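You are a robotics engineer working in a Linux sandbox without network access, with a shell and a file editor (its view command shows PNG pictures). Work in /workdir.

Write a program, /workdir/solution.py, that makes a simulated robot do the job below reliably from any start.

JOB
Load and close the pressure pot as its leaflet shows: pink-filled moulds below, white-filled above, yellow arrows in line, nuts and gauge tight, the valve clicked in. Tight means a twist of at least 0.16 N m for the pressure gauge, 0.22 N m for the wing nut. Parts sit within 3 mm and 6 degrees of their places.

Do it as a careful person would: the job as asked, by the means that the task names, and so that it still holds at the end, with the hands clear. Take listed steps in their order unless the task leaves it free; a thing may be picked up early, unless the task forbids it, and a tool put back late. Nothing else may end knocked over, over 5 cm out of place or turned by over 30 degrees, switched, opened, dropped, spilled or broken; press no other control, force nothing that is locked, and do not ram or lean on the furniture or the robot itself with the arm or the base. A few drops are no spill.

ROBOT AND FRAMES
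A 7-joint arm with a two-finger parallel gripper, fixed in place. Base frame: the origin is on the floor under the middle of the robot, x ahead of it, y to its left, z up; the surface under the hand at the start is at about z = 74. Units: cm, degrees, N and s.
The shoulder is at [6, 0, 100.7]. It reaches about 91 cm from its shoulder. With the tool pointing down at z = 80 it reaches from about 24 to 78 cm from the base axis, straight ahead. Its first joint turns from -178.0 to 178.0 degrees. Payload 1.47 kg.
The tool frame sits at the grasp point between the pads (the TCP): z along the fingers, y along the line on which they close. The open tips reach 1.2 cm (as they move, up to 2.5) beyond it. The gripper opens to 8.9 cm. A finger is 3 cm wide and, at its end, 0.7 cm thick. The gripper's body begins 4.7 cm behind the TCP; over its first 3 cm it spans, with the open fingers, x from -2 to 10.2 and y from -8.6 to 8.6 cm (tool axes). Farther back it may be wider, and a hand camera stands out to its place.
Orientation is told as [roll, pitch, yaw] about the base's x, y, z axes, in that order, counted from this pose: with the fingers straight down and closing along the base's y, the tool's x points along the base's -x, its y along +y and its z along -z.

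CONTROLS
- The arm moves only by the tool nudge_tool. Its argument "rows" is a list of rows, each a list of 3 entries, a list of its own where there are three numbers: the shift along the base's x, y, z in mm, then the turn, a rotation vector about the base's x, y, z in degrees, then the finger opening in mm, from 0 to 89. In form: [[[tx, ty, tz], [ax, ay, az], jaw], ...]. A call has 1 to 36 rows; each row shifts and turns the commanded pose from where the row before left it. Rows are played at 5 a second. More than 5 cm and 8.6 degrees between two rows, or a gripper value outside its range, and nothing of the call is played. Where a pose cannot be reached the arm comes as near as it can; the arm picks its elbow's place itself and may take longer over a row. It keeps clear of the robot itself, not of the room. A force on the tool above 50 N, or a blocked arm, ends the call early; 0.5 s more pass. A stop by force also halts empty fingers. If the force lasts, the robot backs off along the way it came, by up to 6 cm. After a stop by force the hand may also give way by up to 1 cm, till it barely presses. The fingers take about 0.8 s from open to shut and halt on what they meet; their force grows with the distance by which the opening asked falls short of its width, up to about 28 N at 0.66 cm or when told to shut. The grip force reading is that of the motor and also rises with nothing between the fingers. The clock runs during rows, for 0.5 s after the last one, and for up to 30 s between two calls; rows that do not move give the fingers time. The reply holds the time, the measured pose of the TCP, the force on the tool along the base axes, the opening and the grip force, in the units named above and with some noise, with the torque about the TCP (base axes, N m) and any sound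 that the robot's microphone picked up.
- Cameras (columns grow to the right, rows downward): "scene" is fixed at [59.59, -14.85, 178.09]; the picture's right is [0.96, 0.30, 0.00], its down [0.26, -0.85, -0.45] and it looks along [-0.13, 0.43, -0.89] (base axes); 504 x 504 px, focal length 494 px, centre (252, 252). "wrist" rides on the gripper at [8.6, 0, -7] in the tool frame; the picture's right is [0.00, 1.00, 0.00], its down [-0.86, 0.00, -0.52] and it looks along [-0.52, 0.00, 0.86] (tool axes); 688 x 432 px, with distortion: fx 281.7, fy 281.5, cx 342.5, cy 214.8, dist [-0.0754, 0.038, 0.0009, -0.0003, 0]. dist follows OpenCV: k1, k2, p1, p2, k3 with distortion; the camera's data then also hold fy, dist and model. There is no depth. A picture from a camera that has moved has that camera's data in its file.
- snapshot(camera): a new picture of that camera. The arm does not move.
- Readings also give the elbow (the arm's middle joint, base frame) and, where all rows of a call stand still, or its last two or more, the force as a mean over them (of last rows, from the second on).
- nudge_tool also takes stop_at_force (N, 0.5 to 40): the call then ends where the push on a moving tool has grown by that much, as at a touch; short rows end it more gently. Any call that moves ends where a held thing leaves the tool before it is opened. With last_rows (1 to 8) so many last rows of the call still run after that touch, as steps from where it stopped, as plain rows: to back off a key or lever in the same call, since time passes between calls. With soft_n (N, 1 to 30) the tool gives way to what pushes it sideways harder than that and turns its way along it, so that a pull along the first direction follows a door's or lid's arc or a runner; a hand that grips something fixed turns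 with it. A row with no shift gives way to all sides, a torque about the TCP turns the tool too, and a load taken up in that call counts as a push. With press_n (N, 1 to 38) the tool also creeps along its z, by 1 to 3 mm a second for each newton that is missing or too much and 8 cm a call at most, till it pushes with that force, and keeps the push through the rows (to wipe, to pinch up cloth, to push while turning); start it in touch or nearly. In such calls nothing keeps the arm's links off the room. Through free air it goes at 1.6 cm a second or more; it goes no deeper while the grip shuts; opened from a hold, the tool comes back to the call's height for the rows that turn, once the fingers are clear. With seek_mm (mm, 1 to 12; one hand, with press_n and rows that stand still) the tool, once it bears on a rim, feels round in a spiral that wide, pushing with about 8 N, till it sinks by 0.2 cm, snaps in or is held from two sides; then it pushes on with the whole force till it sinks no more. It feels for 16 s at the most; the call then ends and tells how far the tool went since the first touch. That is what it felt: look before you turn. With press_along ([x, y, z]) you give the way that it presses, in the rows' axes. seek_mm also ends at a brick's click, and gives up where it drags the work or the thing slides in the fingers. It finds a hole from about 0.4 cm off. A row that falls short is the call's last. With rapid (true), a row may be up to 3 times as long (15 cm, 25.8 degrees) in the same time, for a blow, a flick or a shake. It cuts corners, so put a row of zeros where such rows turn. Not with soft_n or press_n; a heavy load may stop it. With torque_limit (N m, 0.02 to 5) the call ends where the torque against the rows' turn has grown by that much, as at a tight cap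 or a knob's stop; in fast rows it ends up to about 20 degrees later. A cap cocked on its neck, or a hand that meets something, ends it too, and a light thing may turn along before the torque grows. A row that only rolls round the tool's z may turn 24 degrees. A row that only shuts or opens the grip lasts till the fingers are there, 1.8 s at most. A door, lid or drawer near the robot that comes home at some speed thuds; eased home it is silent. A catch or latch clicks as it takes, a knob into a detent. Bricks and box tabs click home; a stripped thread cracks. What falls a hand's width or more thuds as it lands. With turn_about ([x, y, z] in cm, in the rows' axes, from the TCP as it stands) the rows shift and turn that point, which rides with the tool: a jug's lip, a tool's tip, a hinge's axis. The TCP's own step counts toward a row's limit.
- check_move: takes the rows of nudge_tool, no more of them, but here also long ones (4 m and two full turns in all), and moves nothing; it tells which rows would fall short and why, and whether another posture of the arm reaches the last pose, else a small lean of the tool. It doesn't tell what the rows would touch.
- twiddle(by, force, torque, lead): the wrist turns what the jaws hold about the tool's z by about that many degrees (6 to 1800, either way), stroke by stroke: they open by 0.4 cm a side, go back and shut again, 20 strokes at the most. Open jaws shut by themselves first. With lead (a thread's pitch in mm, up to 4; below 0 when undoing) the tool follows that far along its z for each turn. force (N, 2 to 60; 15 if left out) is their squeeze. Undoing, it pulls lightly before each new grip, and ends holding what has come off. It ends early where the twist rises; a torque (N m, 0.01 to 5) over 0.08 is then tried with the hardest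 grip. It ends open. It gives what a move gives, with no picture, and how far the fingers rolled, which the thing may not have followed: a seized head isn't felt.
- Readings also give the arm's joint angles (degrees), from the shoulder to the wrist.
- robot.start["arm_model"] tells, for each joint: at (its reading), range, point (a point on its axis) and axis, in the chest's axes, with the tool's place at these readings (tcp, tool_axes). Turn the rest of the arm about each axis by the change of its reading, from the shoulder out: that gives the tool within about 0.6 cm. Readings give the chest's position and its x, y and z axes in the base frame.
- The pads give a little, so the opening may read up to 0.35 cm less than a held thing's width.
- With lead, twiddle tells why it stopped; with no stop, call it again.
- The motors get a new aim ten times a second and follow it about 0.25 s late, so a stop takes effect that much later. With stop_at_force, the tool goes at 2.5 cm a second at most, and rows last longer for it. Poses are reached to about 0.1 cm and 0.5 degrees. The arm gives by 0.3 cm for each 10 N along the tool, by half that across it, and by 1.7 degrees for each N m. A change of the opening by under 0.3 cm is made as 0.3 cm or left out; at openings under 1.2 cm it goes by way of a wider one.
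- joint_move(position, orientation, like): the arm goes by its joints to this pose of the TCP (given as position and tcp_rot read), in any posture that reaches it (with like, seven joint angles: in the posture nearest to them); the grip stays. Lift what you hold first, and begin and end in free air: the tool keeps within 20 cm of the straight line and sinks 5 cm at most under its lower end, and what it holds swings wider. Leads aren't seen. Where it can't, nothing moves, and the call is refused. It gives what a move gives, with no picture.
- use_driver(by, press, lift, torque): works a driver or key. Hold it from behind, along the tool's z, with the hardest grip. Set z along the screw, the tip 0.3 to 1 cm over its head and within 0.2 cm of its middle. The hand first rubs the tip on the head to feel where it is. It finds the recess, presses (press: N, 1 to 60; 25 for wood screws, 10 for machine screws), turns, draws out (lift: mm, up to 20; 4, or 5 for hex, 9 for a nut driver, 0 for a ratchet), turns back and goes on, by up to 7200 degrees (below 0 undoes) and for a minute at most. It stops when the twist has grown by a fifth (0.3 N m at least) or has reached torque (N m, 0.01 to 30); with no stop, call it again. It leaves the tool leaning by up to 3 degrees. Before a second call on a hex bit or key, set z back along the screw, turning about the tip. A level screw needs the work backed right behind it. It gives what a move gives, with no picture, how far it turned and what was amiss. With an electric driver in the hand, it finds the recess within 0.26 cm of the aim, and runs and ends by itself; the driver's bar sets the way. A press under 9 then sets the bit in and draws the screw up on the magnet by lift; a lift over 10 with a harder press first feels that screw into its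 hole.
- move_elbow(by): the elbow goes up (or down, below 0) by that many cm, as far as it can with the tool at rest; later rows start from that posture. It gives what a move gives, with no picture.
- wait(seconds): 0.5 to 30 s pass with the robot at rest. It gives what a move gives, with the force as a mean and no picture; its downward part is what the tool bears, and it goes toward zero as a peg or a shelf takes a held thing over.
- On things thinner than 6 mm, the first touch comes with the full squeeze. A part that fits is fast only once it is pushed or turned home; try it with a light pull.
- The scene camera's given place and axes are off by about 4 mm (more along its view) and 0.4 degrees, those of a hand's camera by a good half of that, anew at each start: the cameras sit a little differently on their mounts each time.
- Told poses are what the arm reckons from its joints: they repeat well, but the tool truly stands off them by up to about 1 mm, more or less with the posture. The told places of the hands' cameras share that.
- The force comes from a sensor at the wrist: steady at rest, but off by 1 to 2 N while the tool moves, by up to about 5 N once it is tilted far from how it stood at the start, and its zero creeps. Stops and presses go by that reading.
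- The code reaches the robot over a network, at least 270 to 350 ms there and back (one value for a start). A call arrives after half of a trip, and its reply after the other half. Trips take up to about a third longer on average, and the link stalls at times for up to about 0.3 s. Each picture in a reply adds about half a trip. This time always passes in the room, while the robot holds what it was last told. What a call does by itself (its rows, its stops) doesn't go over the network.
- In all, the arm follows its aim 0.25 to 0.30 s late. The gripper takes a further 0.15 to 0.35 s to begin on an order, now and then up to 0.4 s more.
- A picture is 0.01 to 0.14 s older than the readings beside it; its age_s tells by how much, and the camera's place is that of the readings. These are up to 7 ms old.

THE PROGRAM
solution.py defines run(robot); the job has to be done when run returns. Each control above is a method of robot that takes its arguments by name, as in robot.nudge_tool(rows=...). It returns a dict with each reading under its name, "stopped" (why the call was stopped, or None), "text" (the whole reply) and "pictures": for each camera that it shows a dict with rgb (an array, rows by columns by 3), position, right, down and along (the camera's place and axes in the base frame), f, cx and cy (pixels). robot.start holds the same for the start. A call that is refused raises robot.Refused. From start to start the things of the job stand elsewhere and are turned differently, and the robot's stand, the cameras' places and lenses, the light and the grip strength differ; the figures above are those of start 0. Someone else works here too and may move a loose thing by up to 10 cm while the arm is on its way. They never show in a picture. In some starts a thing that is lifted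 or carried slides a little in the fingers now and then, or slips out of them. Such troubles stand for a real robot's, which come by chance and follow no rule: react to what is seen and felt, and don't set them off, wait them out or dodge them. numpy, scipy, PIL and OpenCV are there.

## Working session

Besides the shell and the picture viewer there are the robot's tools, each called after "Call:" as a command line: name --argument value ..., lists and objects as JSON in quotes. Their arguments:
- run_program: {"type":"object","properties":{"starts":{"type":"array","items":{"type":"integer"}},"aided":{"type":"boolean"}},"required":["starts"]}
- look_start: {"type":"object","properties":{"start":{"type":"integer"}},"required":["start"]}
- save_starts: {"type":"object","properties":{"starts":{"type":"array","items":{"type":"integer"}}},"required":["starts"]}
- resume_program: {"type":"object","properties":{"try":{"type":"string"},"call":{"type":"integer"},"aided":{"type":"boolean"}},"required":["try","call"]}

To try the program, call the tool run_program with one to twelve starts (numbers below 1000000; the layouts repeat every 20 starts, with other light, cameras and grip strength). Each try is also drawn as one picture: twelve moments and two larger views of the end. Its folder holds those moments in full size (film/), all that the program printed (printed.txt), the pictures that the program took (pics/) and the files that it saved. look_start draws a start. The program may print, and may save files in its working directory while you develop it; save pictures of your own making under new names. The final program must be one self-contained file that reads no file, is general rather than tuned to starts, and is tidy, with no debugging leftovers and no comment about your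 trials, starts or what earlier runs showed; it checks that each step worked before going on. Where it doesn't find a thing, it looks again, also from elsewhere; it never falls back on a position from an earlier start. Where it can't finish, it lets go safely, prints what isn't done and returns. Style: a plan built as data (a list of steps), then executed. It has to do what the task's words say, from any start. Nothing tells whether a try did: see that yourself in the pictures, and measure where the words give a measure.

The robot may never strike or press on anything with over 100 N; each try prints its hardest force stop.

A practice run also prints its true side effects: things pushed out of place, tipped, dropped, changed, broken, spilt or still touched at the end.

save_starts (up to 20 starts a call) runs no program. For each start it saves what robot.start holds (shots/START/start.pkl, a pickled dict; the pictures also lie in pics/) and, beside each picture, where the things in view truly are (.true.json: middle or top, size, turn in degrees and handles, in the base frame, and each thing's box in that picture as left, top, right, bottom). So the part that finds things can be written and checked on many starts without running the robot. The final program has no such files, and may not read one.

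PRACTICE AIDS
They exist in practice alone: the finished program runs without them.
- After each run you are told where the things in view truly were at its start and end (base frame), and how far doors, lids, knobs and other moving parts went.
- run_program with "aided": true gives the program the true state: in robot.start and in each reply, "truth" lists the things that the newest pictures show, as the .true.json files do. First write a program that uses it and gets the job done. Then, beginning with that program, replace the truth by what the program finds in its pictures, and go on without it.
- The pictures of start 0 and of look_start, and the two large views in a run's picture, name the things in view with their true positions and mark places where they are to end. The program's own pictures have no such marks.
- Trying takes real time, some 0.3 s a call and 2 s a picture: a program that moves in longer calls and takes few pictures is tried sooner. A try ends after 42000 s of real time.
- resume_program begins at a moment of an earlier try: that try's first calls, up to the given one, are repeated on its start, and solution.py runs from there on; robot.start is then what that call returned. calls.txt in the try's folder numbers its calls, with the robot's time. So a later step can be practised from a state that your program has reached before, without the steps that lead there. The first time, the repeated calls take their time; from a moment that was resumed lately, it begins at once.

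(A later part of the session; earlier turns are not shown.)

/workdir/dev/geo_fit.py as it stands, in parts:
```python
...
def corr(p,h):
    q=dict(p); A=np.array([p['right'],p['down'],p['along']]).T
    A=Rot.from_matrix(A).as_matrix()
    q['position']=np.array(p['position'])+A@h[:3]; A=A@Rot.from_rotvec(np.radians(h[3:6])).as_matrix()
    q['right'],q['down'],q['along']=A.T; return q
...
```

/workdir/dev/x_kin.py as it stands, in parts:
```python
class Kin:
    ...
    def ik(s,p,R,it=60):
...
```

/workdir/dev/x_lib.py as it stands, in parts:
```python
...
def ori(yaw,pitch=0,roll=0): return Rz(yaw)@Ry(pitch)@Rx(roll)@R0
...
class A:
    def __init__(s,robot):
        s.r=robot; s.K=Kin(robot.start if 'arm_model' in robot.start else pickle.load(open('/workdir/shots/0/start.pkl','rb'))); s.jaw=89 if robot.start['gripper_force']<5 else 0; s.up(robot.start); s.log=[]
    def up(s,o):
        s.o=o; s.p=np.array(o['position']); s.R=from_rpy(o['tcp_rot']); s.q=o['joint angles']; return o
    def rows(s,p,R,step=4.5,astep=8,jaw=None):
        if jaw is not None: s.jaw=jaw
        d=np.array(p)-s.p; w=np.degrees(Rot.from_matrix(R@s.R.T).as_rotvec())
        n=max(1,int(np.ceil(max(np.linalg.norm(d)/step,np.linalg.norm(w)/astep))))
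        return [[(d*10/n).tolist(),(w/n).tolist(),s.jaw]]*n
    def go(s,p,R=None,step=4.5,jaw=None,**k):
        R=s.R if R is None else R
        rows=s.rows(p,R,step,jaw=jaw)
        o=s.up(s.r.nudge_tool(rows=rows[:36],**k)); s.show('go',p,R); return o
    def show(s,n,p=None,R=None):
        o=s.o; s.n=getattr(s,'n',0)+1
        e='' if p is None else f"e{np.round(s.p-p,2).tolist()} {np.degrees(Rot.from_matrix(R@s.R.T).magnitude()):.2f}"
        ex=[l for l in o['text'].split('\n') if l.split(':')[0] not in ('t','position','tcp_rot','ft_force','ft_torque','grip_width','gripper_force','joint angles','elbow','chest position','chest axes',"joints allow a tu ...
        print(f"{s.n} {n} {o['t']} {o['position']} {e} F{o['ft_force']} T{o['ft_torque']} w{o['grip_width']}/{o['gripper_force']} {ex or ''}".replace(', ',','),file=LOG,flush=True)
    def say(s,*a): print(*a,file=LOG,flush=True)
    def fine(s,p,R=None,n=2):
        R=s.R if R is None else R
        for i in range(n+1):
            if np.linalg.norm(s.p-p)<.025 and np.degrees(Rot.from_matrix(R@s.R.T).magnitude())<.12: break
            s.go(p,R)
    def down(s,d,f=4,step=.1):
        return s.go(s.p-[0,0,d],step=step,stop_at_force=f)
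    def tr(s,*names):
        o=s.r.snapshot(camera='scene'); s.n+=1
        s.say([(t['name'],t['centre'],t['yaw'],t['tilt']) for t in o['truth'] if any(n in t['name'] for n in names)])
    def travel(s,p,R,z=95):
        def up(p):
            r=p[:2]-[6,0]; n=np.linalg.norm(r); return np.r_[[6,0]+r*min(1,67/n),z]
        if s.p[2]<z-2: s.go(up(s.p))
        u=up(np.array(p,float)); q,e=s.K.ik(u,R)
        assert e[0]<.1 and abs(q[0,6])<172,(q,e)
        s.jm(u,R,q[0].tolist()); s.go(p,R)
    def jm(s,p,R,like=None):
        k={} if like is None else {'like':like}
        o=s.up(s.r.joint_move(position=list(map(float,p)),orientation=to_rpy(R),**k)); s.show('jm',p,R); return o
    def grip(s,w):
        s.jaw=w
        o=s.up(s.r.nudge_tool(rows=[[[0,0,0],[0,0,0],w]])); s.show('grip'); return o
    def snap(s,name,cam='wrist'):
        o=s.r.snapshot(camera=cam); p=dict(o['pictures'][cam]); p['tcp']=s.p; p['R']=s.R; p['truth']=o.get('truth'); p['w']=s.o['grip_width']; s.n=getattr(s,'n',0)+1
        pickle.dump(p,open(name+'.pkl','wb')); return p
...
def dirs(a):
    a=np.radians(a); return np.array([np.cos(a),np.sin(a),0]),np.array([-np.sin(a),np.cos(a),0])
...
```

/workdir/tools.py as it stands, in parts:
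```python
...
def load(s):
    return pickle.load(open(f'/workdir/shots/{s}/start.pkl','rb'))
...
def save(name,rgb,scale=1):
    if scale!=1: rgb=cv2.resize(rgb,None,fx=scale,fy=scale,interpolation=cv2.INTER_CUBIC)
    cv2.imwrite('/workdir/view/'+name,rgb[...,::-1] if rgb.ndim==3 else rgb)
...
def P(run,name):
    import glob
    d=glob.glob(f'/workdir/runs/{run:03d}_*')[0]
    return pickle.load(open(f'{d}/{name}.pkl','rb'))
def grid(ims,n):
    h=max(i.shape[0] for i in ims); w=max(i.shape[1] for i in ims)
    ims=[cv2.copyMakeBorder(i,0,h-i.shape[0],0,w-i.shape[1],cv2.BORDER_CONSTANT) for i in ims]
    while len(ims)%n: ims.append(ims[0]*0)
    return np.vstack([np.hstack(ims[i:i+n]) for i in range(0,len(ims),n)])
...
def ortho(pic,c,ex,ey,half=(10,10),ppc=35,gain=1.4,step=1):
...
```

View /workdir/view/a.png

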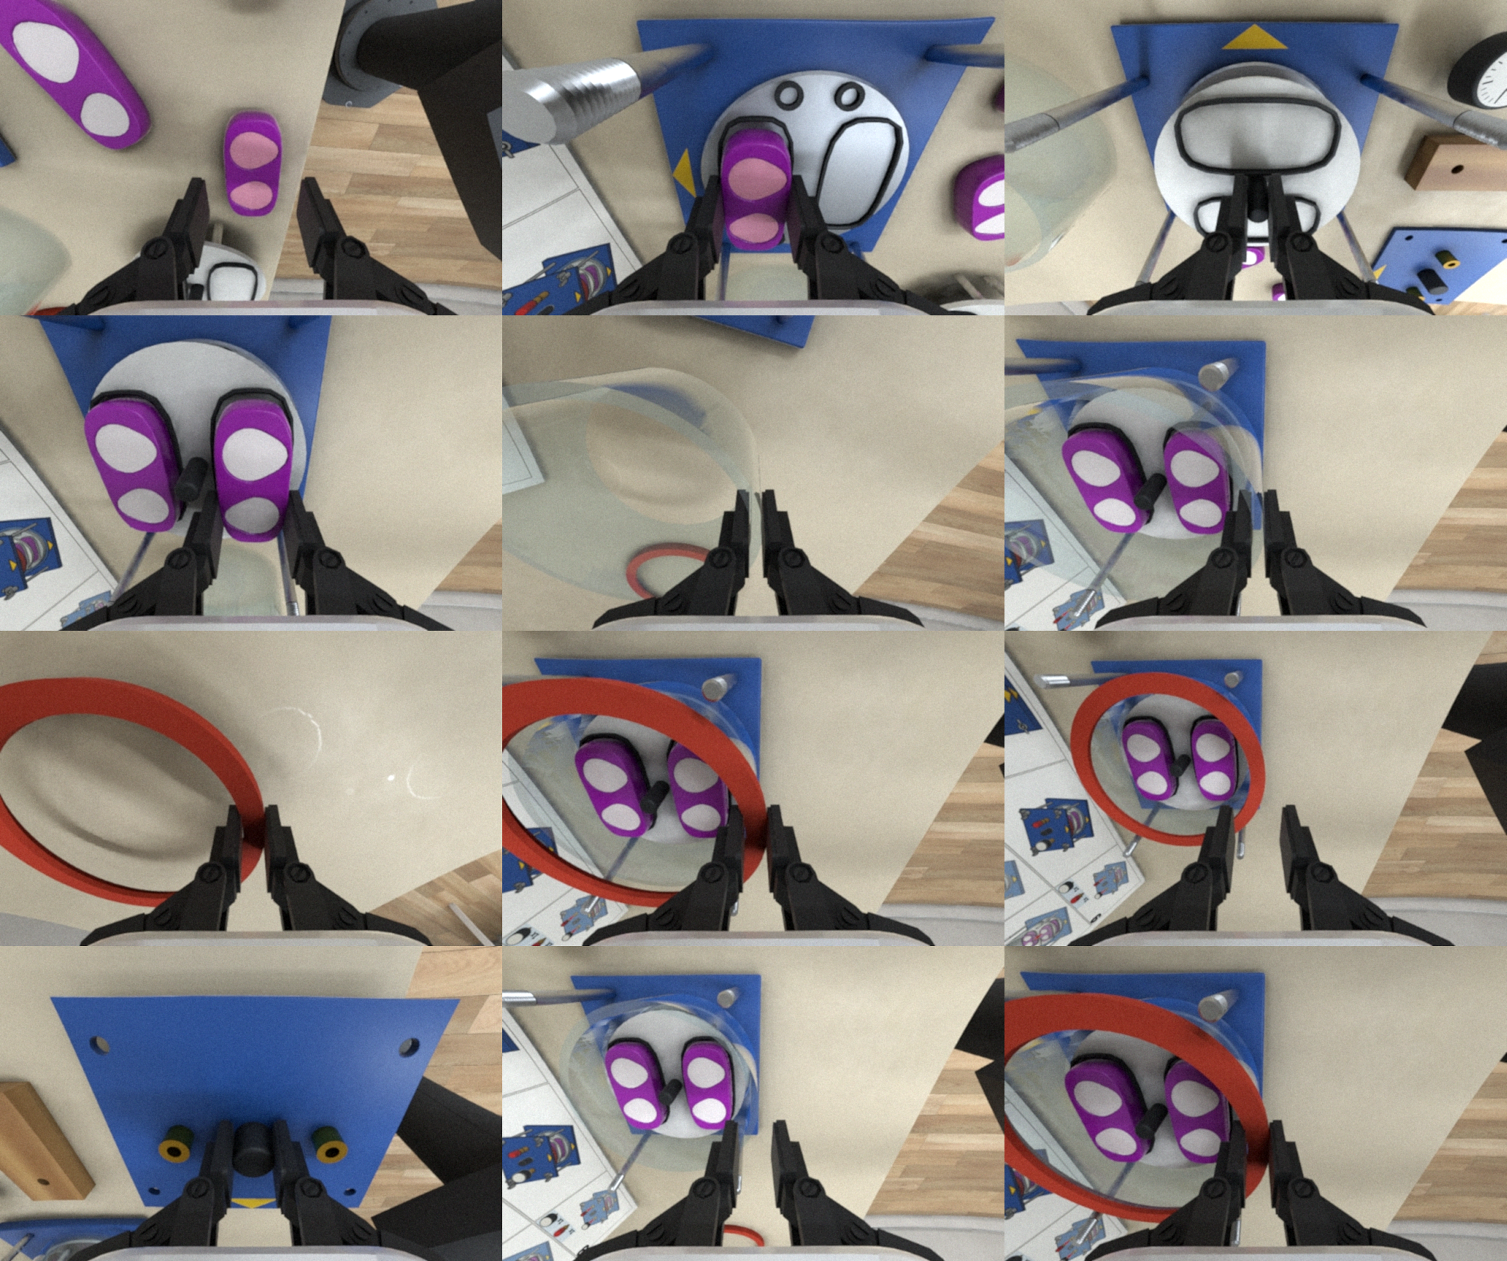

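```bash
cd /workdir && L=runs/007_start0/log.txt; grep -E "stopped" $L | cut -c1-110; sed -n '/^14[1-9] /p;/^15[0-9] /p' $L | cut -c1-110; tail -3 runs/007_start0/calls.txt | cut -c1-200
cat dev/x_lib.py dev/x_kin.py > solution.py; cat >> solution.py <<'E'
def run(robot):
    a=A(robot)
    def n(t,w=(0,0,0),k=1,**kw):
        p=a.p.copy(); R=a.R.copy()
        a.up(robot.nudge_tool(rows=[[list(t),list(w),a.jaw]]*k,**kw))
        a.say(t,w,k,kw,'d',np.round((a.p-p)*10-np.array(t)*k,1).tolist(),np.round(np.degrees(Rot.from_matrix(a.R@R.T).as_rotvec())-np.array(w)*k,2).tolist(),a.o['position'],a.o['tcp_rot'])
    for i in range(3): n((0,0,0))
    for i in range(6): n((.2,0,0))
    for i in range(6): n((0,0,1))
    for i in range(3): n((0,0,0),(0,0,.1))
    for i in range(3): n((0,0,10)); n((0,0,-10))
    for i in range(3): n((0,0,1),k=10); n((0,0,-1),k=10)
    for i in range(2): n((0,0,1),k=10,stop_at_force=5); n((0,0,-1),k=10,stop_at_force=5)
    for i in range(3):
        a.up(robot.wait(seconds=1)); a.say(a.o['position'],a.o['tcp_rot'])
E
```

```text
21 go 32.3 [49.68,51.14,78.63] e[0.02,-0.05,0.37] 0.10 F[-0.1,0.3,0.7] T[-0.04,-0.03,0.0] w3.84/12.5 ["stopped
47 go 66.3 [45.17,46.34,78.91] e[-0.02,0.04,0.63] 0.10 F[-0.2,-0.1,-0.4] T[0.03,-0.01,0.0] w3.84/12.2 ["stoppe
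73 go 101.0 [47.46,48.8,82.07] e[-0.01,0.05,0.4] 0.14 F[-0.1,0.2,0.1] T[-0.05,-0.05,0.04] w1.29/28.0 ["stopped
99 go 136.2 [48.09,52.77,81.68] e[0.03,0.05,0.46] 0.10 F[0.0,-0.2,0.6] T[0.01,0.06,0.0] w3.84/13.3 ["stopped i
125 go 168.0 [43.48,48.06,81.68] e[0.01,0.03,0.38] 0.00 F[-0.3,-0.2,0.3] T[0.02,-0.02,0.0] w3.84/12.5 ["stoppe
155 go 207.5 [42.25,43.52,83.17] e[-0.01,0.02,0.74] 0.30 F[0.3,0.0,-1.5] T[-0.01,0.06,0.0] w0.76/28.0 ["stoppe
181 go 240.0 [42.26,43.42,84.63] e[0.05,0.02,0.67] 0.10 F[0.2,-0.2,0.5] T[0.04,0.08,0.01] w1.44/28.5 ["stopped
141 grip 187.6 [29.52,57.15,81.93]  F[0.5,0.0,0.1] T[0.07,0.03,-0.01] w0.76/27.9 
142 go 188.8 [29.55,57.07,84.95] e[-0.02,-0.06,0.0] 0.40 F[0.2,-0.2,-2.2] T[-0.1,0.11,0.0] w0.76/28.2 
144 go 191.7 [29.65,57.12,95.9] e[0.1,0.05,-0.1] 0.20 F[0.4,-0.4,-2.4] T[-0.09,0.13,0.0] w0.76/27.8 
145 jm 193.8 [42.16,43.67,96.0] e[-0.12,0.16,0.0] 0.10 F[0.1,-0.2,-2.4] T[-0.09,0.14,0.0] w0.76/27.9 
146 go 195.7 [42.38,43.39,93.96] e[0.1,-0.12,0.01] 0.10 F[0.1,-0.1,-2.6] T[-0.11,0.13,0.0] w0.76/27.6 
147 go 196.9 [42.34,43.5,88.99] e[0.06,-0.01,0.04] 0.10 F[0.4,0.1,-2.2] T[-0.14,0.17,0.0] w0.76/28.6 
148 go 197.9 [42.21,43.46,88.92] e[-0.07,-0.05,-0.03] 0.10 F[0.2,-0.1,-2.4] T[-0.11,0.15,0.0] w0.76/27.5 
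149 go 198.9 [42.28,43.57,88.95] e[0.0,0.06,0.0] 0.46 F[0.3,-0.2,-2.3] T[-0.09,0.16,0.0] w0.76/28.3 
151 go 200.7 [42.35,43.49,84.46] e[0.07,-0.02,0.01] 0.46 F[0.0,0.0,-2.3] T[-0.13,0.12,0.0] w0.76/28.1 
152 go 201.9 [42.28,43.53,84.5] e[0.0,0.02,0.05] 0.30 F[0.1,-0.1,-2.5] T[-0.11,0.13,0.01] w0.76/27.7 
153 go 202.9 [42.26,43.5,84.43] e[-0.02,-0.01,-0.02] 0.10 F[0.0,0.0,-2.2] T[-0.13,0.13,0.0] w0.76/28.4 
155 go 207.5 [42.25,43.52,83.17] e[-0.01,0.02,0.74] 0.30 F[0.3,0.0,-1.5] T[-0.01,0.06,0.0] w0.76/28.0 ["stoppe
156 grip 209.0 [42.25,43.53,83.17]  F[0.2,0.1,0.0] T[-0.01,0.02,0.0] w2.01/0.1 
157 go 210.3 [42.26,43.4,88.91] e[-0.02,-0.11,-0.04] 0.36 F[0.2,-0.3,-0.6] T[0.03,0.04,0.0] w2.01/0.0 
199 261.6 s nudge_tool
200 261.9 s snapshot
201 262.4 s snapshot
```

Call:
resume_program --try "007_start0" --call 201 --aided true

```text
start 0: the program ran to its end; ended at 321 s after 37 calls; force stops 0; side effects: pot lid is still touched; picture: runs/008_start0/film.png
truly, at the start (base frame, cm): pressure pot base middle [47.8, 49.3, 79.4], turned 135.0 degrees; pot shelf middle [17.4, 48.1, 76.9], turned -46.0 degrees; pink-filled mould middle [23.3, 36.2, 74.8], turned -40.0 degrees; pink-filled mould middle [40.7, 33.2, 74.8], turned 52.0 degrees; white-filled mould middle [34.1, 26.1, 74.8], turned -42.0 degrees; white-filled mould middle [34.3, 39.7, 74.8], turned -16.0 degrees; pot barrel middle [33.2, 63.6, 77.7], turned 42.0 degrees; pot seal middle [16.2, 77.1, 74.5], turned 152.0 degrees; pot lid middle [50.1, 17.0, 75.4], turned -136.0 degrees; pressure gauge middle [62.6, 42.8, 75.8], turned -6.0 degrees; air valve middle [75.5, 40.7, 75.1], turned -19.0 degrees; wing nut middle [63.9, -2.7, 74.8], turned 30.0 degrees; wing nut middle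 [72.8, 27.5, 74.8], turned 137.0 degrees; wing nut middle [60.5, 3.6, 74.8], turned 104.0 degrees; wing nut middle [77.7, 22.8, 74.8], turned 2.0 degrees; drilled block middle [61.2, 32.9, 74.9], turned -45.0 degrees
truly, at the end (base frame, cm): pressure pot base middle [47.8, 49.3, 79.4], turned 135.0 degrees; pot shelf middle [47.4, 48.9, 78.7], turned -45.0 degrees; pink-filled mould middle [49.6, 51.2, 76.6], turned -45.0 degrees; white-filled mould middle [49.7, 51.2, 79.6], turned -45.0 degrees; white-filled mould middle [45.0, 46.5, 79.6], turned -44.0 degrees; pot barrel middle [47.3, 48.7, 78.9], turned 28.0 degrees; pot seal middle [47.4, 48.8, 82.5], turned 115.0 degrees; pot lid middle [50.2, 16.9, 79.0], turned -136.0 degrees; pressure gauge middle [62.6, 42.8, 75.8], turned -6.0 degrees; air valve middle [75.5, 40.7, 75.1], turned -19.0 degrees; wing nut middle [63.9, -2.7, 74.8], turned 30.0 degrees; wing nut middle [72.8, 27.5, 74.8], turned 137.0 degrees; wing nut middle [60.5, 3.6, 74.8], turned 104.0 degrees; wing nut middle [77.7, 22.8, 74.8], turned 2.0 degrees; drilled block middle [61.2, 32.9, 74.9], turned -45.0 degrees
```

```bash
cd /workdir && sed 's/, /,/g' runs/008_start0/log.txt
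```

```text
(0,0,0) (0,0,0) 1 {} d [0.1,0.0,0.1] [0.0,0.0,0.0] [50.16,16.82,80.25] [-0.2,0.0,134.1]
(0,0,0) (0,0,0) 1 {} d [0.0,0.0,0.0] [0.0,0.0,0.0] [50.16,16.82,80.25] [-0.2,0.0,134.1]
(0,0,0) (0,0,0) 1 {} d [0.0,0.1,0.0] [0.0,0.0,0.0] [50.16,16.83,80.25] [-0.2,0.0,134.1]
(0.2,0,0) (0,0,0) 1 {} d [0.4,0.1,0.2] [0.0,0.0,0.0] [50.22,16.84,80.27] [-0.2,0.0,134.1]
(0.2,0,0) (0,0,0) 1 {} d [-0.2,0.0,0.0] [0.0,0.0,0.0] [50.22,16.84,80.27] [-0.2,0.0,134.1]
(0.2,0,0) (0,0,0) 1 {} d [-0.2,0.0,0.0] [0.0,0.0,0.0] [50.22,16.84,80.27] [-0.2,0.0,134.1]
(0.2,0,0) (0,0,0) 1 {} d [-0.2,0.0,0.0] [0.0,0.0,0.0] [50.22,16.84,80.27] [-0.2,0.0,134.1]
(0.2,0,0) (0,0,0) 1 {} d [-0.2,0.0,0.0] [0.0,0.0,0.0] [50.22,16.84,80.27] [-0.2,0.0,134.1]
(0.2,0,0) (0,0,0) 1 {} d [0.9,0.3,0.3] [-0.0,-0.14,0.1] [50.33,16.87,80.3] [-0.3,0.1,134.2]
(0,0,1) (0,0,0) 1 {} d [-0.2,-0.1,0.1] [0.07,0.07,-0.1] [50.31,16.86,80.41] [-0.3,0.0,134.1]
(0,0,1) (0,0,0) 1 {} d [0.0,0.0,-0.8] [-0.07,0.07,-0.0] [50.31,16.86,80.43] [-0.2,0.0,134.1]
(0,0,1) (0,0,0) 1 {} d [0.1,-0.1,0.6] [0.0,0.0,0.0] [50.32,16.85,80.59] [-0.2,0.0,134.1]
(0,0,1) (0,0,0) 1 {} d [0.0,0.0,0.2] [0.0,0.0,0.0] [50.32,16.85,80.71] [-0.2,0.0,134.1]
(0,0,1) (0,0,0) 1 {} d [0.0,0.0,-0.8] [0.0,0.0,0.0] [50.32,16.85,80.73] [-0.2,0.0,134.1]
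(0,0,1) (0,0,0) 1 {} d [-0.4,-0.1,0.6] [0.0,0.0,0.0] [50.28,16.84,80.89] [-0.2,0.0,134.1]
(0,0,0) (0,0,0.1) 1 {} d [0.0,0.0,-0.1] [0.0,0.0,-0.1] [50.28,16.84,80.88] [-0.2,0.0,134.1]
(0,0,0) (0,0,0.1) 1 {} d [0.0,0.0,0.0] [0.0,0.0,-0.1] [50.28,16.84,80.88] [-0.2,0.0,134.1]
(0,0,0) (0,0,0.1) 1 {} d [0.0,0.0,0.0] [0.0,0.0,-0.1] [50.28,16.84,80.88] [-0.2,0.0,134.1]
(0,0,10) (0,0,0) 1 {} d [0.0,0.0,-0.3] [0.0,0.0,0.0] [50.28,16.84,81.85] [-0.2,0.0,134.1]
(0,0,-10) (0,0,0) 1 {} d [0.7,0.3,0.7] [-0.0,0.0,0.1] [50.35,16.87,80.92] [-0.2,0.0,134.2]
(0,0,10) (0,0,0) 1 {} d [-0.6,-0.2,-0.7] [-0.0,-0.14,-0.1] [50.29,16.85,81.85] [-0.3,0.1,134.1]
(0,0,-10) (0,0,0) 1 {} d [-0.5,0.1,0.2] [0.0,0.14,0.1] [50.24,16.86,80.87] [-0.2,0.0,134.2]
(0,0,10) (0,0,0) 1 {} d [0.9,0.1,-0.1] [0.07,-0.07,-0.1] [50.33,16.87,81.86] [-0.3,0.0,134.1]
(0,0,-10) (0,0,0) 1 {} d [-0.6,-0.2,-0.1] [-0.07,0.07,0.1] [50.27,16.85,80.85] [-0.2,0.0,134.2]
(0,0,1) (0,0,0) 10 {} d [0.6,0.2,0.7] [-0.0,-0.14,-0.1] [50.33,16.87,81.92] [-0.3,0.1,134.1]
(0,0,-1) (0,0,0) 10 {} d [-0.5,-0.2,-1.0] [0.0,0.14,-0.0] [50.28,16.85,80.82] [-0.2,0.0,134.1]
(0,0,1) (0,0,0) 10 {} d [0.2,-0.1,0.6] [-0.0,-0.14,0.0] [50.3,16.84,81.88] [-0.3,0.1,134.1]
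(0,0,-1) (0,0,0) 10 {} d [-0.1,0.0,-0.4] [0.0,0.14,-0.0] [50.29,16.84,80.84] [-0.2,0.0,134.1]
(0,0,1) (0,0,0) 10 {} d [-0.1,0.1,0.3] [0.0,0.0,0.0] [50.28,16.85,81.87] [-0.2,0.0,134.1]
(0,0,-1) (0,0,0) 10 {} d [0.1,-0.2,0.4] [0.0,0.0,0.0] [50.29,16.83,80.91] [-0.2,0.0,134.1]
(0,0,1) (0,0,0) 10 {'stop_at_force': 5} d [0.1,0.2,-0.5] [0.0,0.0,0.0] [50.3,16.85,81.86] [-0.2,0.0,134.1]
(0,0,-1) (0,0,0) 10 {'stop_at_force': 5} d [-0.3,-0.2,0.4] [0.0,0.0,0.0] [50.27,16.83,80.9] [-0.2,0.0,134.1]
(0,0,1) (0,0,0) 10 {'stop_at_force': 5} d [0.7,0.0,-0.3] [0.07,-0.07,0.0] [50.34,16.83,81.87] [-0.3,0.0,134.1]
(0,0,-1) (0,0,0) 10 {'stop_at_force': 5} d [-0.6,0.0,0.0] [-0.07,0.07,-0.0] [50.28,16.83,80.87] [-0.2,0.0,134.1]
[50.29,16.83,80.89] [-0.2,0.0,134.1]
[50.29,16.83,80.89] [-0.2,0.0,134.1]
[50.29,16.83,80.89] [-0.2,0.0,134.1]
```

```bash
cd /workdir && sed -n '/^18[2-8] /p' runs/007_start0/log.txt | cut -c1-80; cd dev && python3 -c "
from geo_fit import *
g=pickle.load(open('g1.pkl','rb')); h=np.array([g[f'h{i}'] for i in range(6)])
C=lambda r,n: corr(P(r,n),h)
ex,ey=dirs(30); c=np.array([63.95,-2.8,74.97]); Z=np.array([0,0,1.])
ims=[ortho(C(5,n),c,ex,ey,(2.5,2.5),75,step=.5) for n in ('nut0','nut2','nut3')]
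ims.append(ortho(C(3,'nut0'),c,ex,ey,(2.5,2.5),75,step=.5))
ex,ey=dirs(-19); c=np.array([75.55,40.6,75.1])
ims+=[ortho(C(r,n),c,ex,ey,(2.5,2.5),75,step=.5) for r,n in ((3,'valve0'),(5,'base2'))]
p=C(5,'gauge0'); c=np.array([62.65,42.7,76]); d=c-p['position']; e=np.cross(d,Z); e/=np.linalg.norm(e)
ims.append(ortho(p,c,e,Z,(2.5,2.5),75,step=.5))
ex,ey=dirs(-45); c=np.array([61.25,32.8,75.8])
ims.append(ortho(C(3,'block0'),c+3.3*ex,ex,ey,(2.5,2.5),75,step=.5))
save('a.png',grid(ims,4))
"
```

```text
183 grip 242.0 [42.25,43.42,84.62]  F[0.1,-0.4,0.2] T[0.06,0.01,0.01] w2.85/0.2 
184 go 243.2 [42.2,43.45,91.16] e[-0.04,-0.02,0.02] 0.00 F[0.1,0.1,-0.3] T[-0.01
187 go 245.1 [42.18,43.46,94.95] e[-0.02,0.01,-0.05] 0.00 F[0.0,-0.3,-0.2] T[0.0
188 jm 247.5 [50.3,16.99,95.08] e[0.1,0.09,0.08] 0.37 F[0.1,-0.1,0.1] T[0.02,0.0
```

View /workdir/view/a.png

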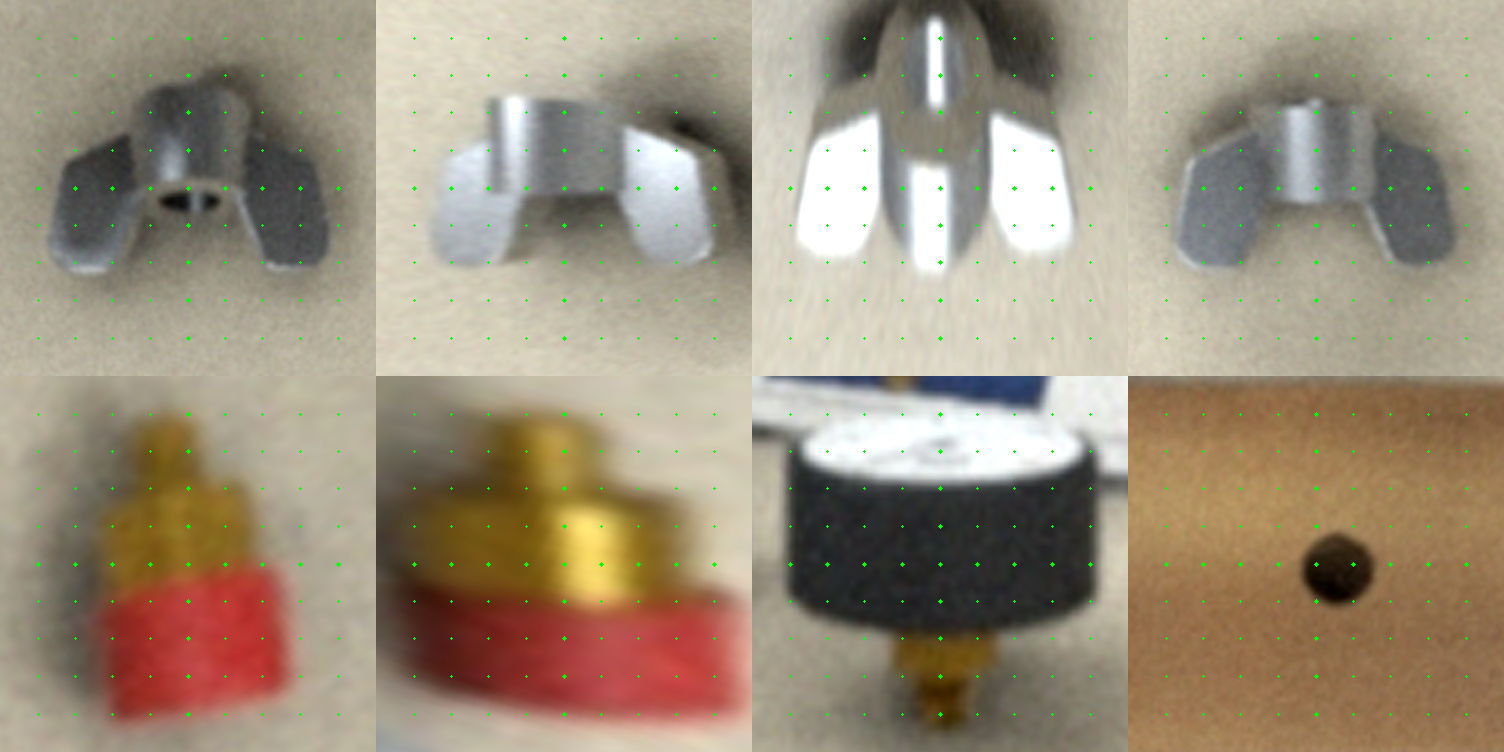

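```bash
cd /workdir && python3 - <<'E'
s=open('dev/x_lib.py').read()
s=s.replace("s.up(robot.start); s.log=[]","s.up(robot.start); s.cp=s.p.copy(); s.cR=s.R.copy()")
s=s.replace("d=np.array(p)-s.p; w=np.degrees(Rot.from_matrix(R@s.R.T).as_rotvec())","d=np.array(p)-s.cp; w=np.degrees(Rot.from_matrix(R@s.cR.T).as_rotvec())")
s=s.replace("R=s.R if R is None else R","R=s.cR if R is None else R")
s=s.replace("""o=s.up(s.r.nudge_tool(rows=rows[:36],**k)); s.show('go',p,R); return o""","""o=s.up(s.r.nudge_tool(rows=rows[:36],**k)); s.show('go',p,R)
        if o['stopped'] or 'press_n' in k or 'soft_n' in k or len(rows)>36: s.cp,s.cR=s.p.copy(),s.R.copy()
        else: s.cp,s.cR=np.array(p,float),R
        return o
    def raw(s,rows,**k):
        o=s.up(s.r.nudge_tool(rows=rows,**k)); s.show('raw'); s.cp,s.cR=s.p.copy(),s.R.copy(); return o
    def call(s,n,**k):
        o=s.up(getattr(s.r,n)(**k)); s.show(n); s.say(o['tcp_rot'],o['joint angles'][6]); s.cp,s.cR=s.p.copy(),s.R.copy(); return o""")
s=s.replace("s.show('jm',p,R); return o","s.show('jm',p,R); s.cp,s.cR=np.array(p,float),R; return o")
s=s.replace("return s.go(s.p-[0,0,d]","return s.go(s.cp-[0,0,d]")
i=s.index("    def fine("); j=s.index("    def down(")
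s=s[:i]+s[j:]
open('dev/x_lib.py','w').write(s)
E
cat dev/x_lib.py dev/x_kin.py > solution.py; cat >> solution.py <<'E'
def run(robot):
    a=A(robot); a.jaw=28
    B=np.array([47.43,48.75,74]); by=45.5; bx,bY=dirs(by); off=np.array([.05,-.1,0])
    R=ori(314); p=np.array([50.2,16.9,74+.8+2.49])
    a.travel(p+Z*4,R); a.grip(38); a.go(p,R); a.grip(0); a.go(p+Z*3); a.snap('lid_held')
    R=ori(by+180); p=B+Z*(10.8+.8+2.49)
    a.travel(p+Z*1,R); a.snap('lid_over'); a.down(3.2); a.snap('lid_down'); a.grip(34); a.go(p+Z*8); a.snap('lid_done'); a.tr('lid','seal','barrel','base')
    # nut: n = axis from bottom to wings
    n=dirs(-60)[0]; c=np.array([63.95,-2.8,74]); con=c+n*.75
    R=ori(120); p=con+Z*(.15+2.4)
    a.travel(p+Z*3,R); a.grip(50); a.snap('nut_pre'); a.go(p,R); a.grip(0); a.go(p+Z*3); a.snap('nut_held')
    S=np.array([52,10,74.]); 
    R=ori(10); R=ori(190); n=dirs(10)[0]
    R=ori(120+130); n=dirs(70)[0]; p=S+Z*2.55
    a.go(p+Z*3,R); a.down(3.3); a.grip(50); a.tr('nut'); a.go(p+Z*5)
    # tilted pick: tool comes from the wing side, camera up
    th=np.radians(58); tz=-(np.sin(th)*n+np.cos(th)*Z); tx=-np.cos(th)*n+np.sin(th)*Z; R=np.c_[tx,np.cross(tz,tx),tz]
    con=S+Z*.8; p=con+tz*(.45-2.4)+tx*(1.5-.5)
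    a.say(a.K.ik(p,R))
    a.travel(p+Z*3,R,90); a.snap('nut_pre2'); a.go(p+Z*.5); a.down(.5); a.grip(0); a.go(p+Z*4); a.snap('nut_held2'); a.tr('nut')
    Q=Rot.from_rotvec(np.cross(n,Z)*np.pi/2).as_matrix(); R2=Q@R; p2=S+Z*1.85+Q@(p-con)
    a.go(p2+Z*4,R2); a.snap('nut_flipped'); a.tr('nut'); a.go(p2+Z*.6); a.down(.8); a.snap('nut_set'); a.grip(50); a.go(a.cp-R2[:,2]*3+Z); a.tr('nut')
    a.go(S+Z*8,ori(250)); a.snap('nut_up'); a.go(S+Z*6,ori(160)); a.snap('nut_up2'); a.grip(30); a.go(S+Z*2.75); a.grip(0); a.grip(30); a.go(S+Z*6); a.go(S+Z*6,ori(250),jaw=50); a.go(S+Z*(.7+2.4)); a.grip(0)
    a.go(S+Z*6); a.snap('nut_held3'); a.tr('nut')
    st=B-5.8*bx-7.8*bY+Z*10.8; p=st+Z*(.7+2.4); R=ori(by+180)
    a.travel(p+Z*1.0,R); a.snap('nut_over'); a.down(2); a.snap('nut_on'); a.tr('nut')
E
```

```text
(no output)
```

Call:
resume_program --try "007_start0" --call 186 --aided true

```text
start 0: the program ran to its end; ended at 362 s after 72 calls; force stops 0; side effects: pot nut is still touched; picture: runs/009_start0/film.png
truly, at the start (base frame, cm): pressure pot base middle [47.8, 49.3, 79.4], turned 135.0 degrees; pot shelf middle [17.4, 48.1, 76.9], turned -46.0 degrees; pink-filled mould middle [23.3, 36.2, 74.8], turned -40.0 degrees; pink-filled mould middle [40.7, 33.2, 74.8], turned 52.0 degrees; white-filled mould middle [34.1, 26.1, 74.8], turned -42.0 degrees; white-filled mould middle [34.3, 39.7, 74.8], turned -16.0 degrees; pot barrel middle [33.2, 63.6, 77.7], turned 42.0 degrees; pot seal middle [16.2, 77.1, 74.5], turned 152.0 degrees; pot lid middle [50.1, 17.0, 75.4], turned -136.0 degrees; pressure gauge middle [62.6, 42.8, 75.8], turned -6.0 degrees; air valve middle [75.5, 40.7, 75.1], turned -19.0 degrees; wing nut middle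 [63.9, -2.7, 74.8], turned 30.0 degrees; wing nut middle [72.8, 27.5, 74.8], turned 137.0 degrees; wing nut middle [60.5, 3.6, 74.8], turned 104.0 degrees; wing nut middle [77.7, 22.8, 74.8], turned 2.0 degrees; drilled block middle [61.2, 32.9, 74.9], turned -45.0 degrees
truly, at the end (base frame, cm): pressure pot base middle [47.8, 49.3, 79.4], turned 135.0 degrees; pot barrel middle [47.3, 48.7, 78.9], turned 28.0 degrees; pot lid middle [47.5, 48.9, 84.5], turned 135.0 degrees; pressure gauge middle [62.6, 42.8, 75.8], turned -6.0 degrees; air valve middle [75.5, 40.7, 75.1], turned -19.0 degrees; wing nut middle [49.2, 39.4, 85.9], turned 154.0 degrees; wing nut middle [72.8, 27.5, 74.8], turned 137.0 degrees; wing nut middle [60.5, 3.6, 74.8], turned 104.0 degrees; wing nut middle [77.7, 22.8, 74.8], turned 2.0 degrees; drilled block middle [61.2, 32.9, 74.9], turned -45.0 degrees; pressure pot leaflet middle [60.1, 72.0, 87.3], turned -40.0 degrees
```

```bash
cd /workdir && cat > dev/lg.sh <<'E'
#!/bin/bash
sed -E 's/"stopped in row ([0-9]+): the force on the tool changed by as much as was asked[^"]*"/STOP\1/; s/wing nut/N/g; s/, /,/g' /workdir/runs/$1*/log.txt
E
chmod +x dev/lg.sh; dev/lg.sh 009 | grep -E "STOP|\[\(|\['|grip.*/[12][0-9]\.|array" | cut -c1-200;  python3 -c "
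from tools import *
def br(n): return np.clip(P(9,n)['rgb']*1.3,0,255).astype(np.uint8)
def cr(n): return br(n)[170:400,222:462]
save('a.png',grid([cr(n) for n in ('nut_pre','nut_held','nut_pre2','nut_held2','nut_flipped','nut_set','nut_up','nut_up2','nut_held3','nut_over','nut_on')],4),1.55)
save('b.png',grid([br(n) for n in ('lid_over','lid_done')],2),1)
"
```

```text
6 grip 256.0 [50.12,16.9,77.24]  F[0.2,-0.1,0.2] T[0.2,-0.19,0.03] w2.39/28.0 
13 go 271.4 [47.42,48.75,86.35] e[-0.01,0.0,0.46] 0.33 F[0.0,0.2,-4.5] T[-0.01,-0.05,-0.02] w2.39/27.9 [STOP31]
[('pressure pot base',[47.8,49.3,79.4],135.0,0),('pot barrel',[47.3,48.7,78.9],28.0,0),('pot seal',[47.4,48.8,82.5],115.0,0),('pot lid',[47.5,48.9,84.5],135.0,0)]
24 grip 286.0 [64.34,-3.45,76.64]  F[0.4,-0.2,-0.1] T[0.04,0.04,0.0] w3.8/27.7 
28 go 299.2 [51.96,9.95,76.64] e[-0.04,-0.05,0.39] 0.14 F[0.2,0.0,0.5] T[-0.01,0.03,0.01] w3.8/28.0 [STOP33]
[('N',[51.9,9.0,74.8],161.0,90),('N',[72.8,27.5,74.8],137.0,90),('N',[60.5,3.6,74.8],104.0,90),('N',[77.7,22.8,74.8],2.0,90)]
(array([[ 30.21956735, 53.82981546,  0.        , 80.27784068,
        -33.0435604 , 95.6856724 ,152.49535201]]),array([3.77794433e-14]))
38 grip 315.6 [52.41,11.07,76.66]  F[0.3,-0.1,0.3] T[0.07,0.01,-0.03] w1.1/27.9 ['stopped in row 1: the held thing left the tool; the commanded pose is now the measured one']
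[('N',[52.4,8.2,78.7],137.0,90),('N',[72.8,27.5,74.8],137.0,90),('N',[60.5,3.6,74.8],104.0,90),('N',[77.7,22.8,74.8],2.0,90)]
[('N',[52.9,9.6,78.2],178.0,23),('N',[72.8,27.5,74.8],137.0,90),('N',[60.5,3.6,74.8],104.0,90),('N',[77.7,22.8,74.8],2.0,90)]
46 go 323.9 [51.41,8.17,77.73] e[0.05,-0.06,0.96] 0.32 F[-0.5,-0.1,0.6] T[0.01,-0.06,-0.02] w1.18/28.0 [STOP3]
[('N',[52.9,9.7,75.1],174.0,0),('N',[72.8,27.5,74.8],137.0,90),('N',[60.5,3.6,74.8],104.0,90),('N',[77.7,22.8,74.8],2.0,90)]
57 grip 341.0 [51.89,9.92,76.63]  F[0.1,-0.1,0.1] T[0.02,0.01,0.0] w1.56/27.9 
62 grip 349.7 [51.9,9.93,77.0]  F[0.5,-0.1,0.4] T[0.01,0.05,0.0] w3.72/27.5 
[('N',[52.1,10.2,78.0],178.0,0),('N',[72.8,27.5,74.8],137.0,90),('N',[60.5,3.6,74.8],104.0,90),('N',[77.7,22.8,74.8],2.0,90)]
70 go 360.8 [48.99,39.18,87.79] e[0.06,0.03,0.89] 0.14 F[0.3,0.4,0.6] T[-0.03,0.03,0.01] w3.72/28.0 [STOP15]
[('N',[49.2,39.4,85.9],154.0,1),('N',[72.8,27.5,74.8],137.0,90),('N',[60.5,3.6,74.8],104.0,90),('N',[77.7,22.8,74.8],2.0,90)]
```

View /workdir/view/a.png

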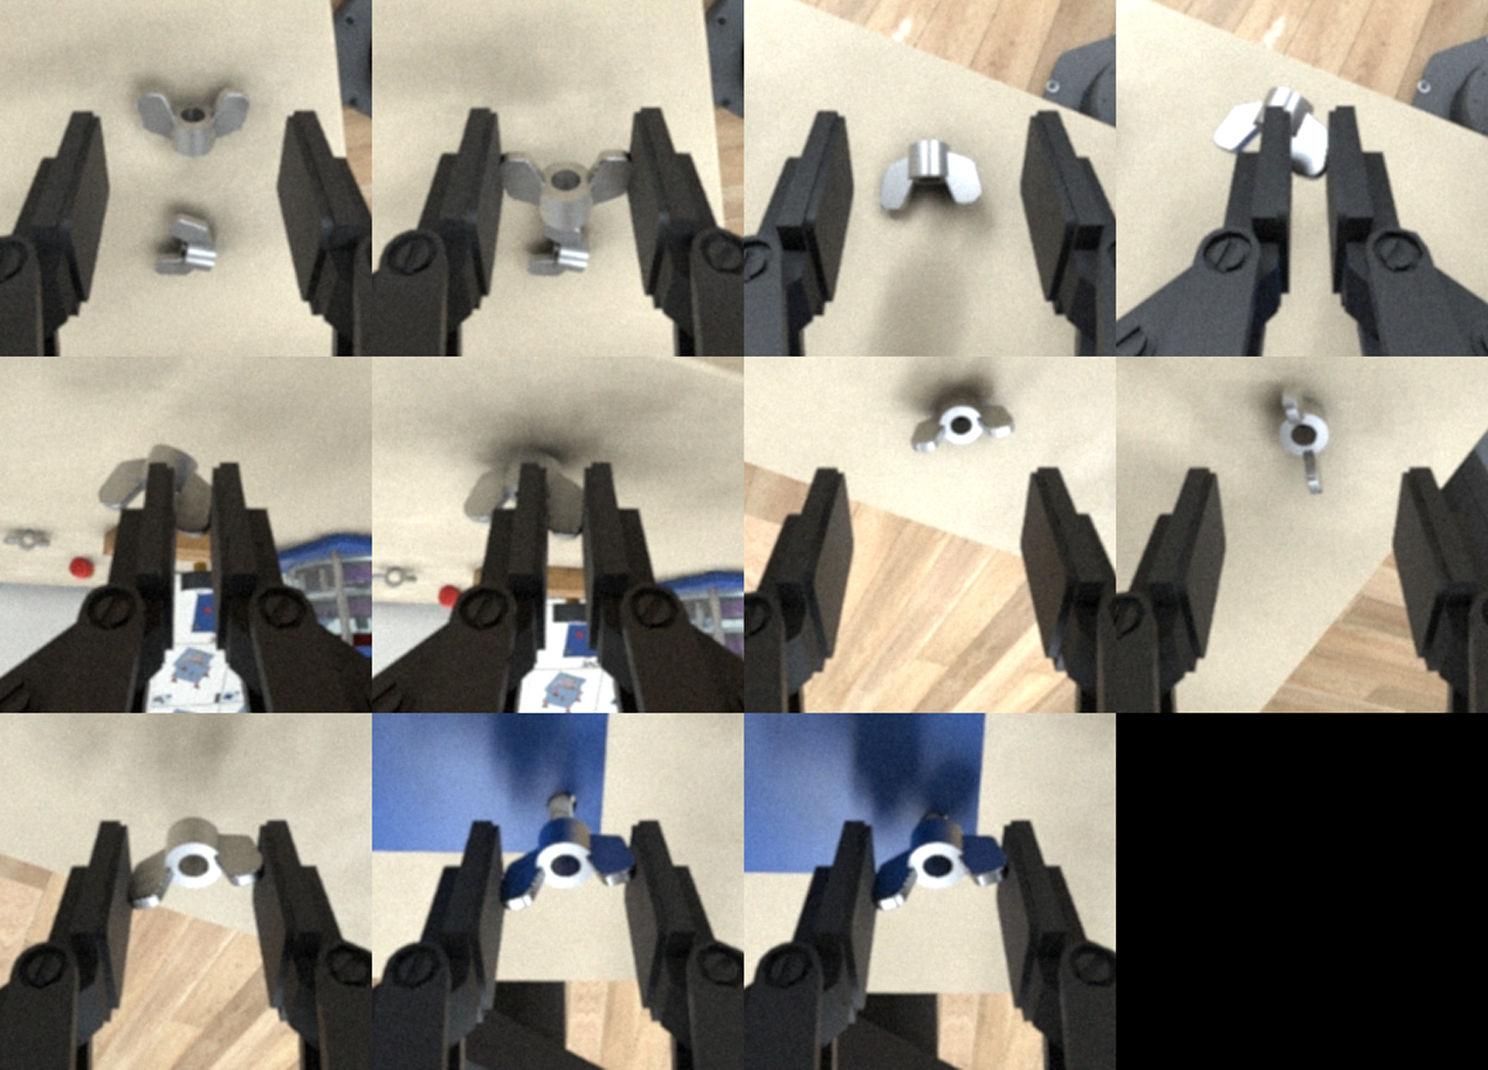

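```bash
cd /workdir && tail -2 runs/009_start0/calls.txt; cat dev/x_lib.py dev/x_kin.py > solution.py; cat >> solution.py <<'E'
def run(robot):
    a=A(robot); a.jaw=0
    B=np.array([47.43,48.75,74]); by=45.5; bx,bY=dirs(by); off=np.array([.05,-.1,0])
    a.go(a.cp+Z*.5); a.go(a.cp+[-.3,-.12,0]); a.down(1.2); a.tr('nut')
    a.raw([[[0,0,0],[0,0,0],0]]*3,press_n=6,seek_mm=3); a.tr('nut'); a.snap('n1')
    st=B-5.8*bx-7.8*bY
    d=np.r_[(st-a.p)[:2],0]; a.say(d)
    a.raw([[[0,0,0],[0,0,8],0]]*15,press_n=4,turn_about=d.tolist()); a.tr('nut')
    d=np.r_[(st-a.p)[:2],0]
    a.raw([[[0,0,0],[0,0,-8],0]]*30,press_n=4,turn_about=d.tolist()); a.tr('nut'); a.snap('n2')
    a.go(a.cp+Z*.2,step=.05,stop_at_force=4)
    a.grip(50); a.tr('nut'); a.go(np.r_[st[:2],a.cp[2]]); a.snap('n3')
    a.call('twiddle',by=720,force=15,torque=.3,lead=1.25); a.tr('nut'); a.snap('n4')
E
```

```text
257 361.1 s snapshot
258 361.5 s snapshot
```

Call:
resume_program --try "009_start0" --call 258 --aided true

```text
start 0: the program ran to its end; ended at 451 s after 20 calls; force stops 0; side effects: none; picture: runs/010_start0/film.png
truly, at the start (base frame, cm): pressure pot base middle [47.8, 49.3, 79.4], turned 135.0 degrees; pot shelf middle [17.4, 48.1, 76.9], turned -46.0 degrees; pink-filled mould middle [23.3, 36.2, 74.8], turned -40.0 degrees; pink-filled mould middle [40.7, 33.2, 74.8], turned 52.0 degrees; white-filled mould middle [34.1, 26.1, 74.8], turned -42.0 degrees; white-filled mould middle [34.3, 39.7, 74.8], turned -16.0 degrees; pot barrel middle [33.2, 63.6, 77.7], turned 42.0 degrees; pot seal middle [16.2, 77.1, 74.5], turned 152.0 degrees; pot lid middle [50.1, 17.0, 75.4], turned -136.0 degrees; pressure gauge middle [62.6, 42.8, 75.8], turned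 -6.0 degrees; air valve middle [75.5, 40.7, 75.1], turned -19.0 degrees; wing nut middle [63.9, -2.7, 74.8], turned 30.0 degrees; wing nut middle [72.8, 27.5, 74.8], turned 137.0 degrees; wing nut middle [60.5, 3.6, 74.8], turned 104.0 degrees; wing nut middle [77.7, 22.8, 74.8], turned 2.0 degrees; drilled block middle [61.2, 32.9, 74.9], turned -45.0 degrees
truly, at the end (base frame, cm): pressure pot base middle [47.8, 49.3, 79.4], turned 135.0 degrees; pot shelf middle [47.4, 48.9, 78.7], turned -45.0 degrees; pink-filled mould middle [45.2, 46.4, 76.6], turned -45.0 degrees; pot barrel middle [47.4, 48.7, 78.9], turned 28.0 degrees; pot seal middle [47.4, 48.8, 82.5], turned 115.0 degrees; pot lid middle [47.5, 48.9, 84.5], turned 135.0 degrees; pressure gauge middle [62.6, 42.8, 75.8], turned -6.0 degrees; air valve middle [75.5, 40.7, 75.1], turned -19.0 degrees; wing nut middle [48.8, 39.2, 85.2], turned 13.0 degrees; wing nut middle [72.8, 27.5, 74.8], turned 137.0 degrees; wing nut middle [60.5, 3.6, 74.8], turned 104.0 degrees; wing nut middle [77.7, 22.8, 74.8], turned 2.0 degrees; drilled block middle [61.2, 32.9, 74.9], turned -45.0 degrees; pressure pot leaflet middle [60.1, 72.0, 87.3], turned -40.0 degrees
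```

```bash
cd /workdir && dev/lg.sh 010 | sed -E "s/,\('N',\[7[0-9].*//" | cut -c1-420;  python3 -c "
from tools import *
def br(n): return np.clip(P(10,n)['rgb']*1.3,0,255).astype(np.uint8)
def cr(n): return br(n)[170:400,222:462]
save('a.png',grid([cr(n) for n in ('n1','n2','n3','n4')],4),1.55)
"
```

```text
1 go 362.6 [48.95,39.14,88.3] e[-0.05,-0.04,0.0] 0.00 F[0.2,0.2,0.0] T[-0.04,0.01,0.0] w3.72/27.8 
2 go 363.7 [48.63,39.07,88.27] e[-0.07,0.01,-0.03] 0.10 F[0.2,-0.1,-0.4] T[0.02,0.03,0.0] w3.72/28.6 
3 go 367.1 [48.63,38.98,87.44] e[-0.07,-0.08,0.34] 0.00 F[0.2,0.3,0.3] T[0.0,0.02,0.0] w3.72/27.7 [STOP13]
[('N',[48.8,39.2,85.5],155.0,0)
5 raw 375.0 [48.69,39.06,87.39]  F[0.5,-0.1,0.2] T[-0.06,-0.02,-0.15] w3.57/23.8 ['the tool went since the first touch: [0.02,0.06,-0.06]','stopped in row 3: it sank and bears again,or is held from two sides; the commanded pose is now the measured one']
[('N',[72.8,27.5,74.8],137.0,90),('N',[60.5,3.6,74.8],104.0,90)
[0.23807977 0.08605513 0.        ]
8 raw 378.3 [48.9,38.8,86.94]  F[0.1,-1.5,0.0] T[-0.03,0.14,0.01] w1.52/16.4 ['stopped in row 9: the held thing left the tool; the commanded pose is now the measured one']
[('N',[48.8,39.2,85.5],116.0,0)
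10 raw 385.6 [49.16,39.44,86.87]  F[-4.2,-1.3,3.8] T[-0.12,0.05,0.03] w1.52/28.0 
[('N',[48.8,39.2,85.4],-122.0,0)
13 go 387.6 [49.16,39.44,86.87] e[0.0,0.0,-0.2] 0.10 F[-2.9,-0.4,0.0] T[-0.05,-0.03,0.01] w1.52/27.8 [STOP2]
14 grip 389.3 [49.28,39.38,86.88]  F[0.3,0.0,0.3] T[0.0,0.03,0.0] w5.02/0.0 
[('N',[48.8,39.2,85.4],-123.0,0)
16 go 390.7 [49.1,39.06,86.84] e[0.17,-0.09,-0.03] 0.50 F[0.3,0.0,0.1] T[0.0,0.03,0.01] w5.05/0.1 
18 twiddle 449.8 [48.84,39.17,86.68]  F[0.0,-0.1,0.1] T[0.02,0.0,0.0] w4.33/0.0 ['fingers rolled: 720.0','strokes: 5']
[0.6,-0.4,31.8] 175.6
[('N',[48.8,39.2,85.2],13.0,0)
```

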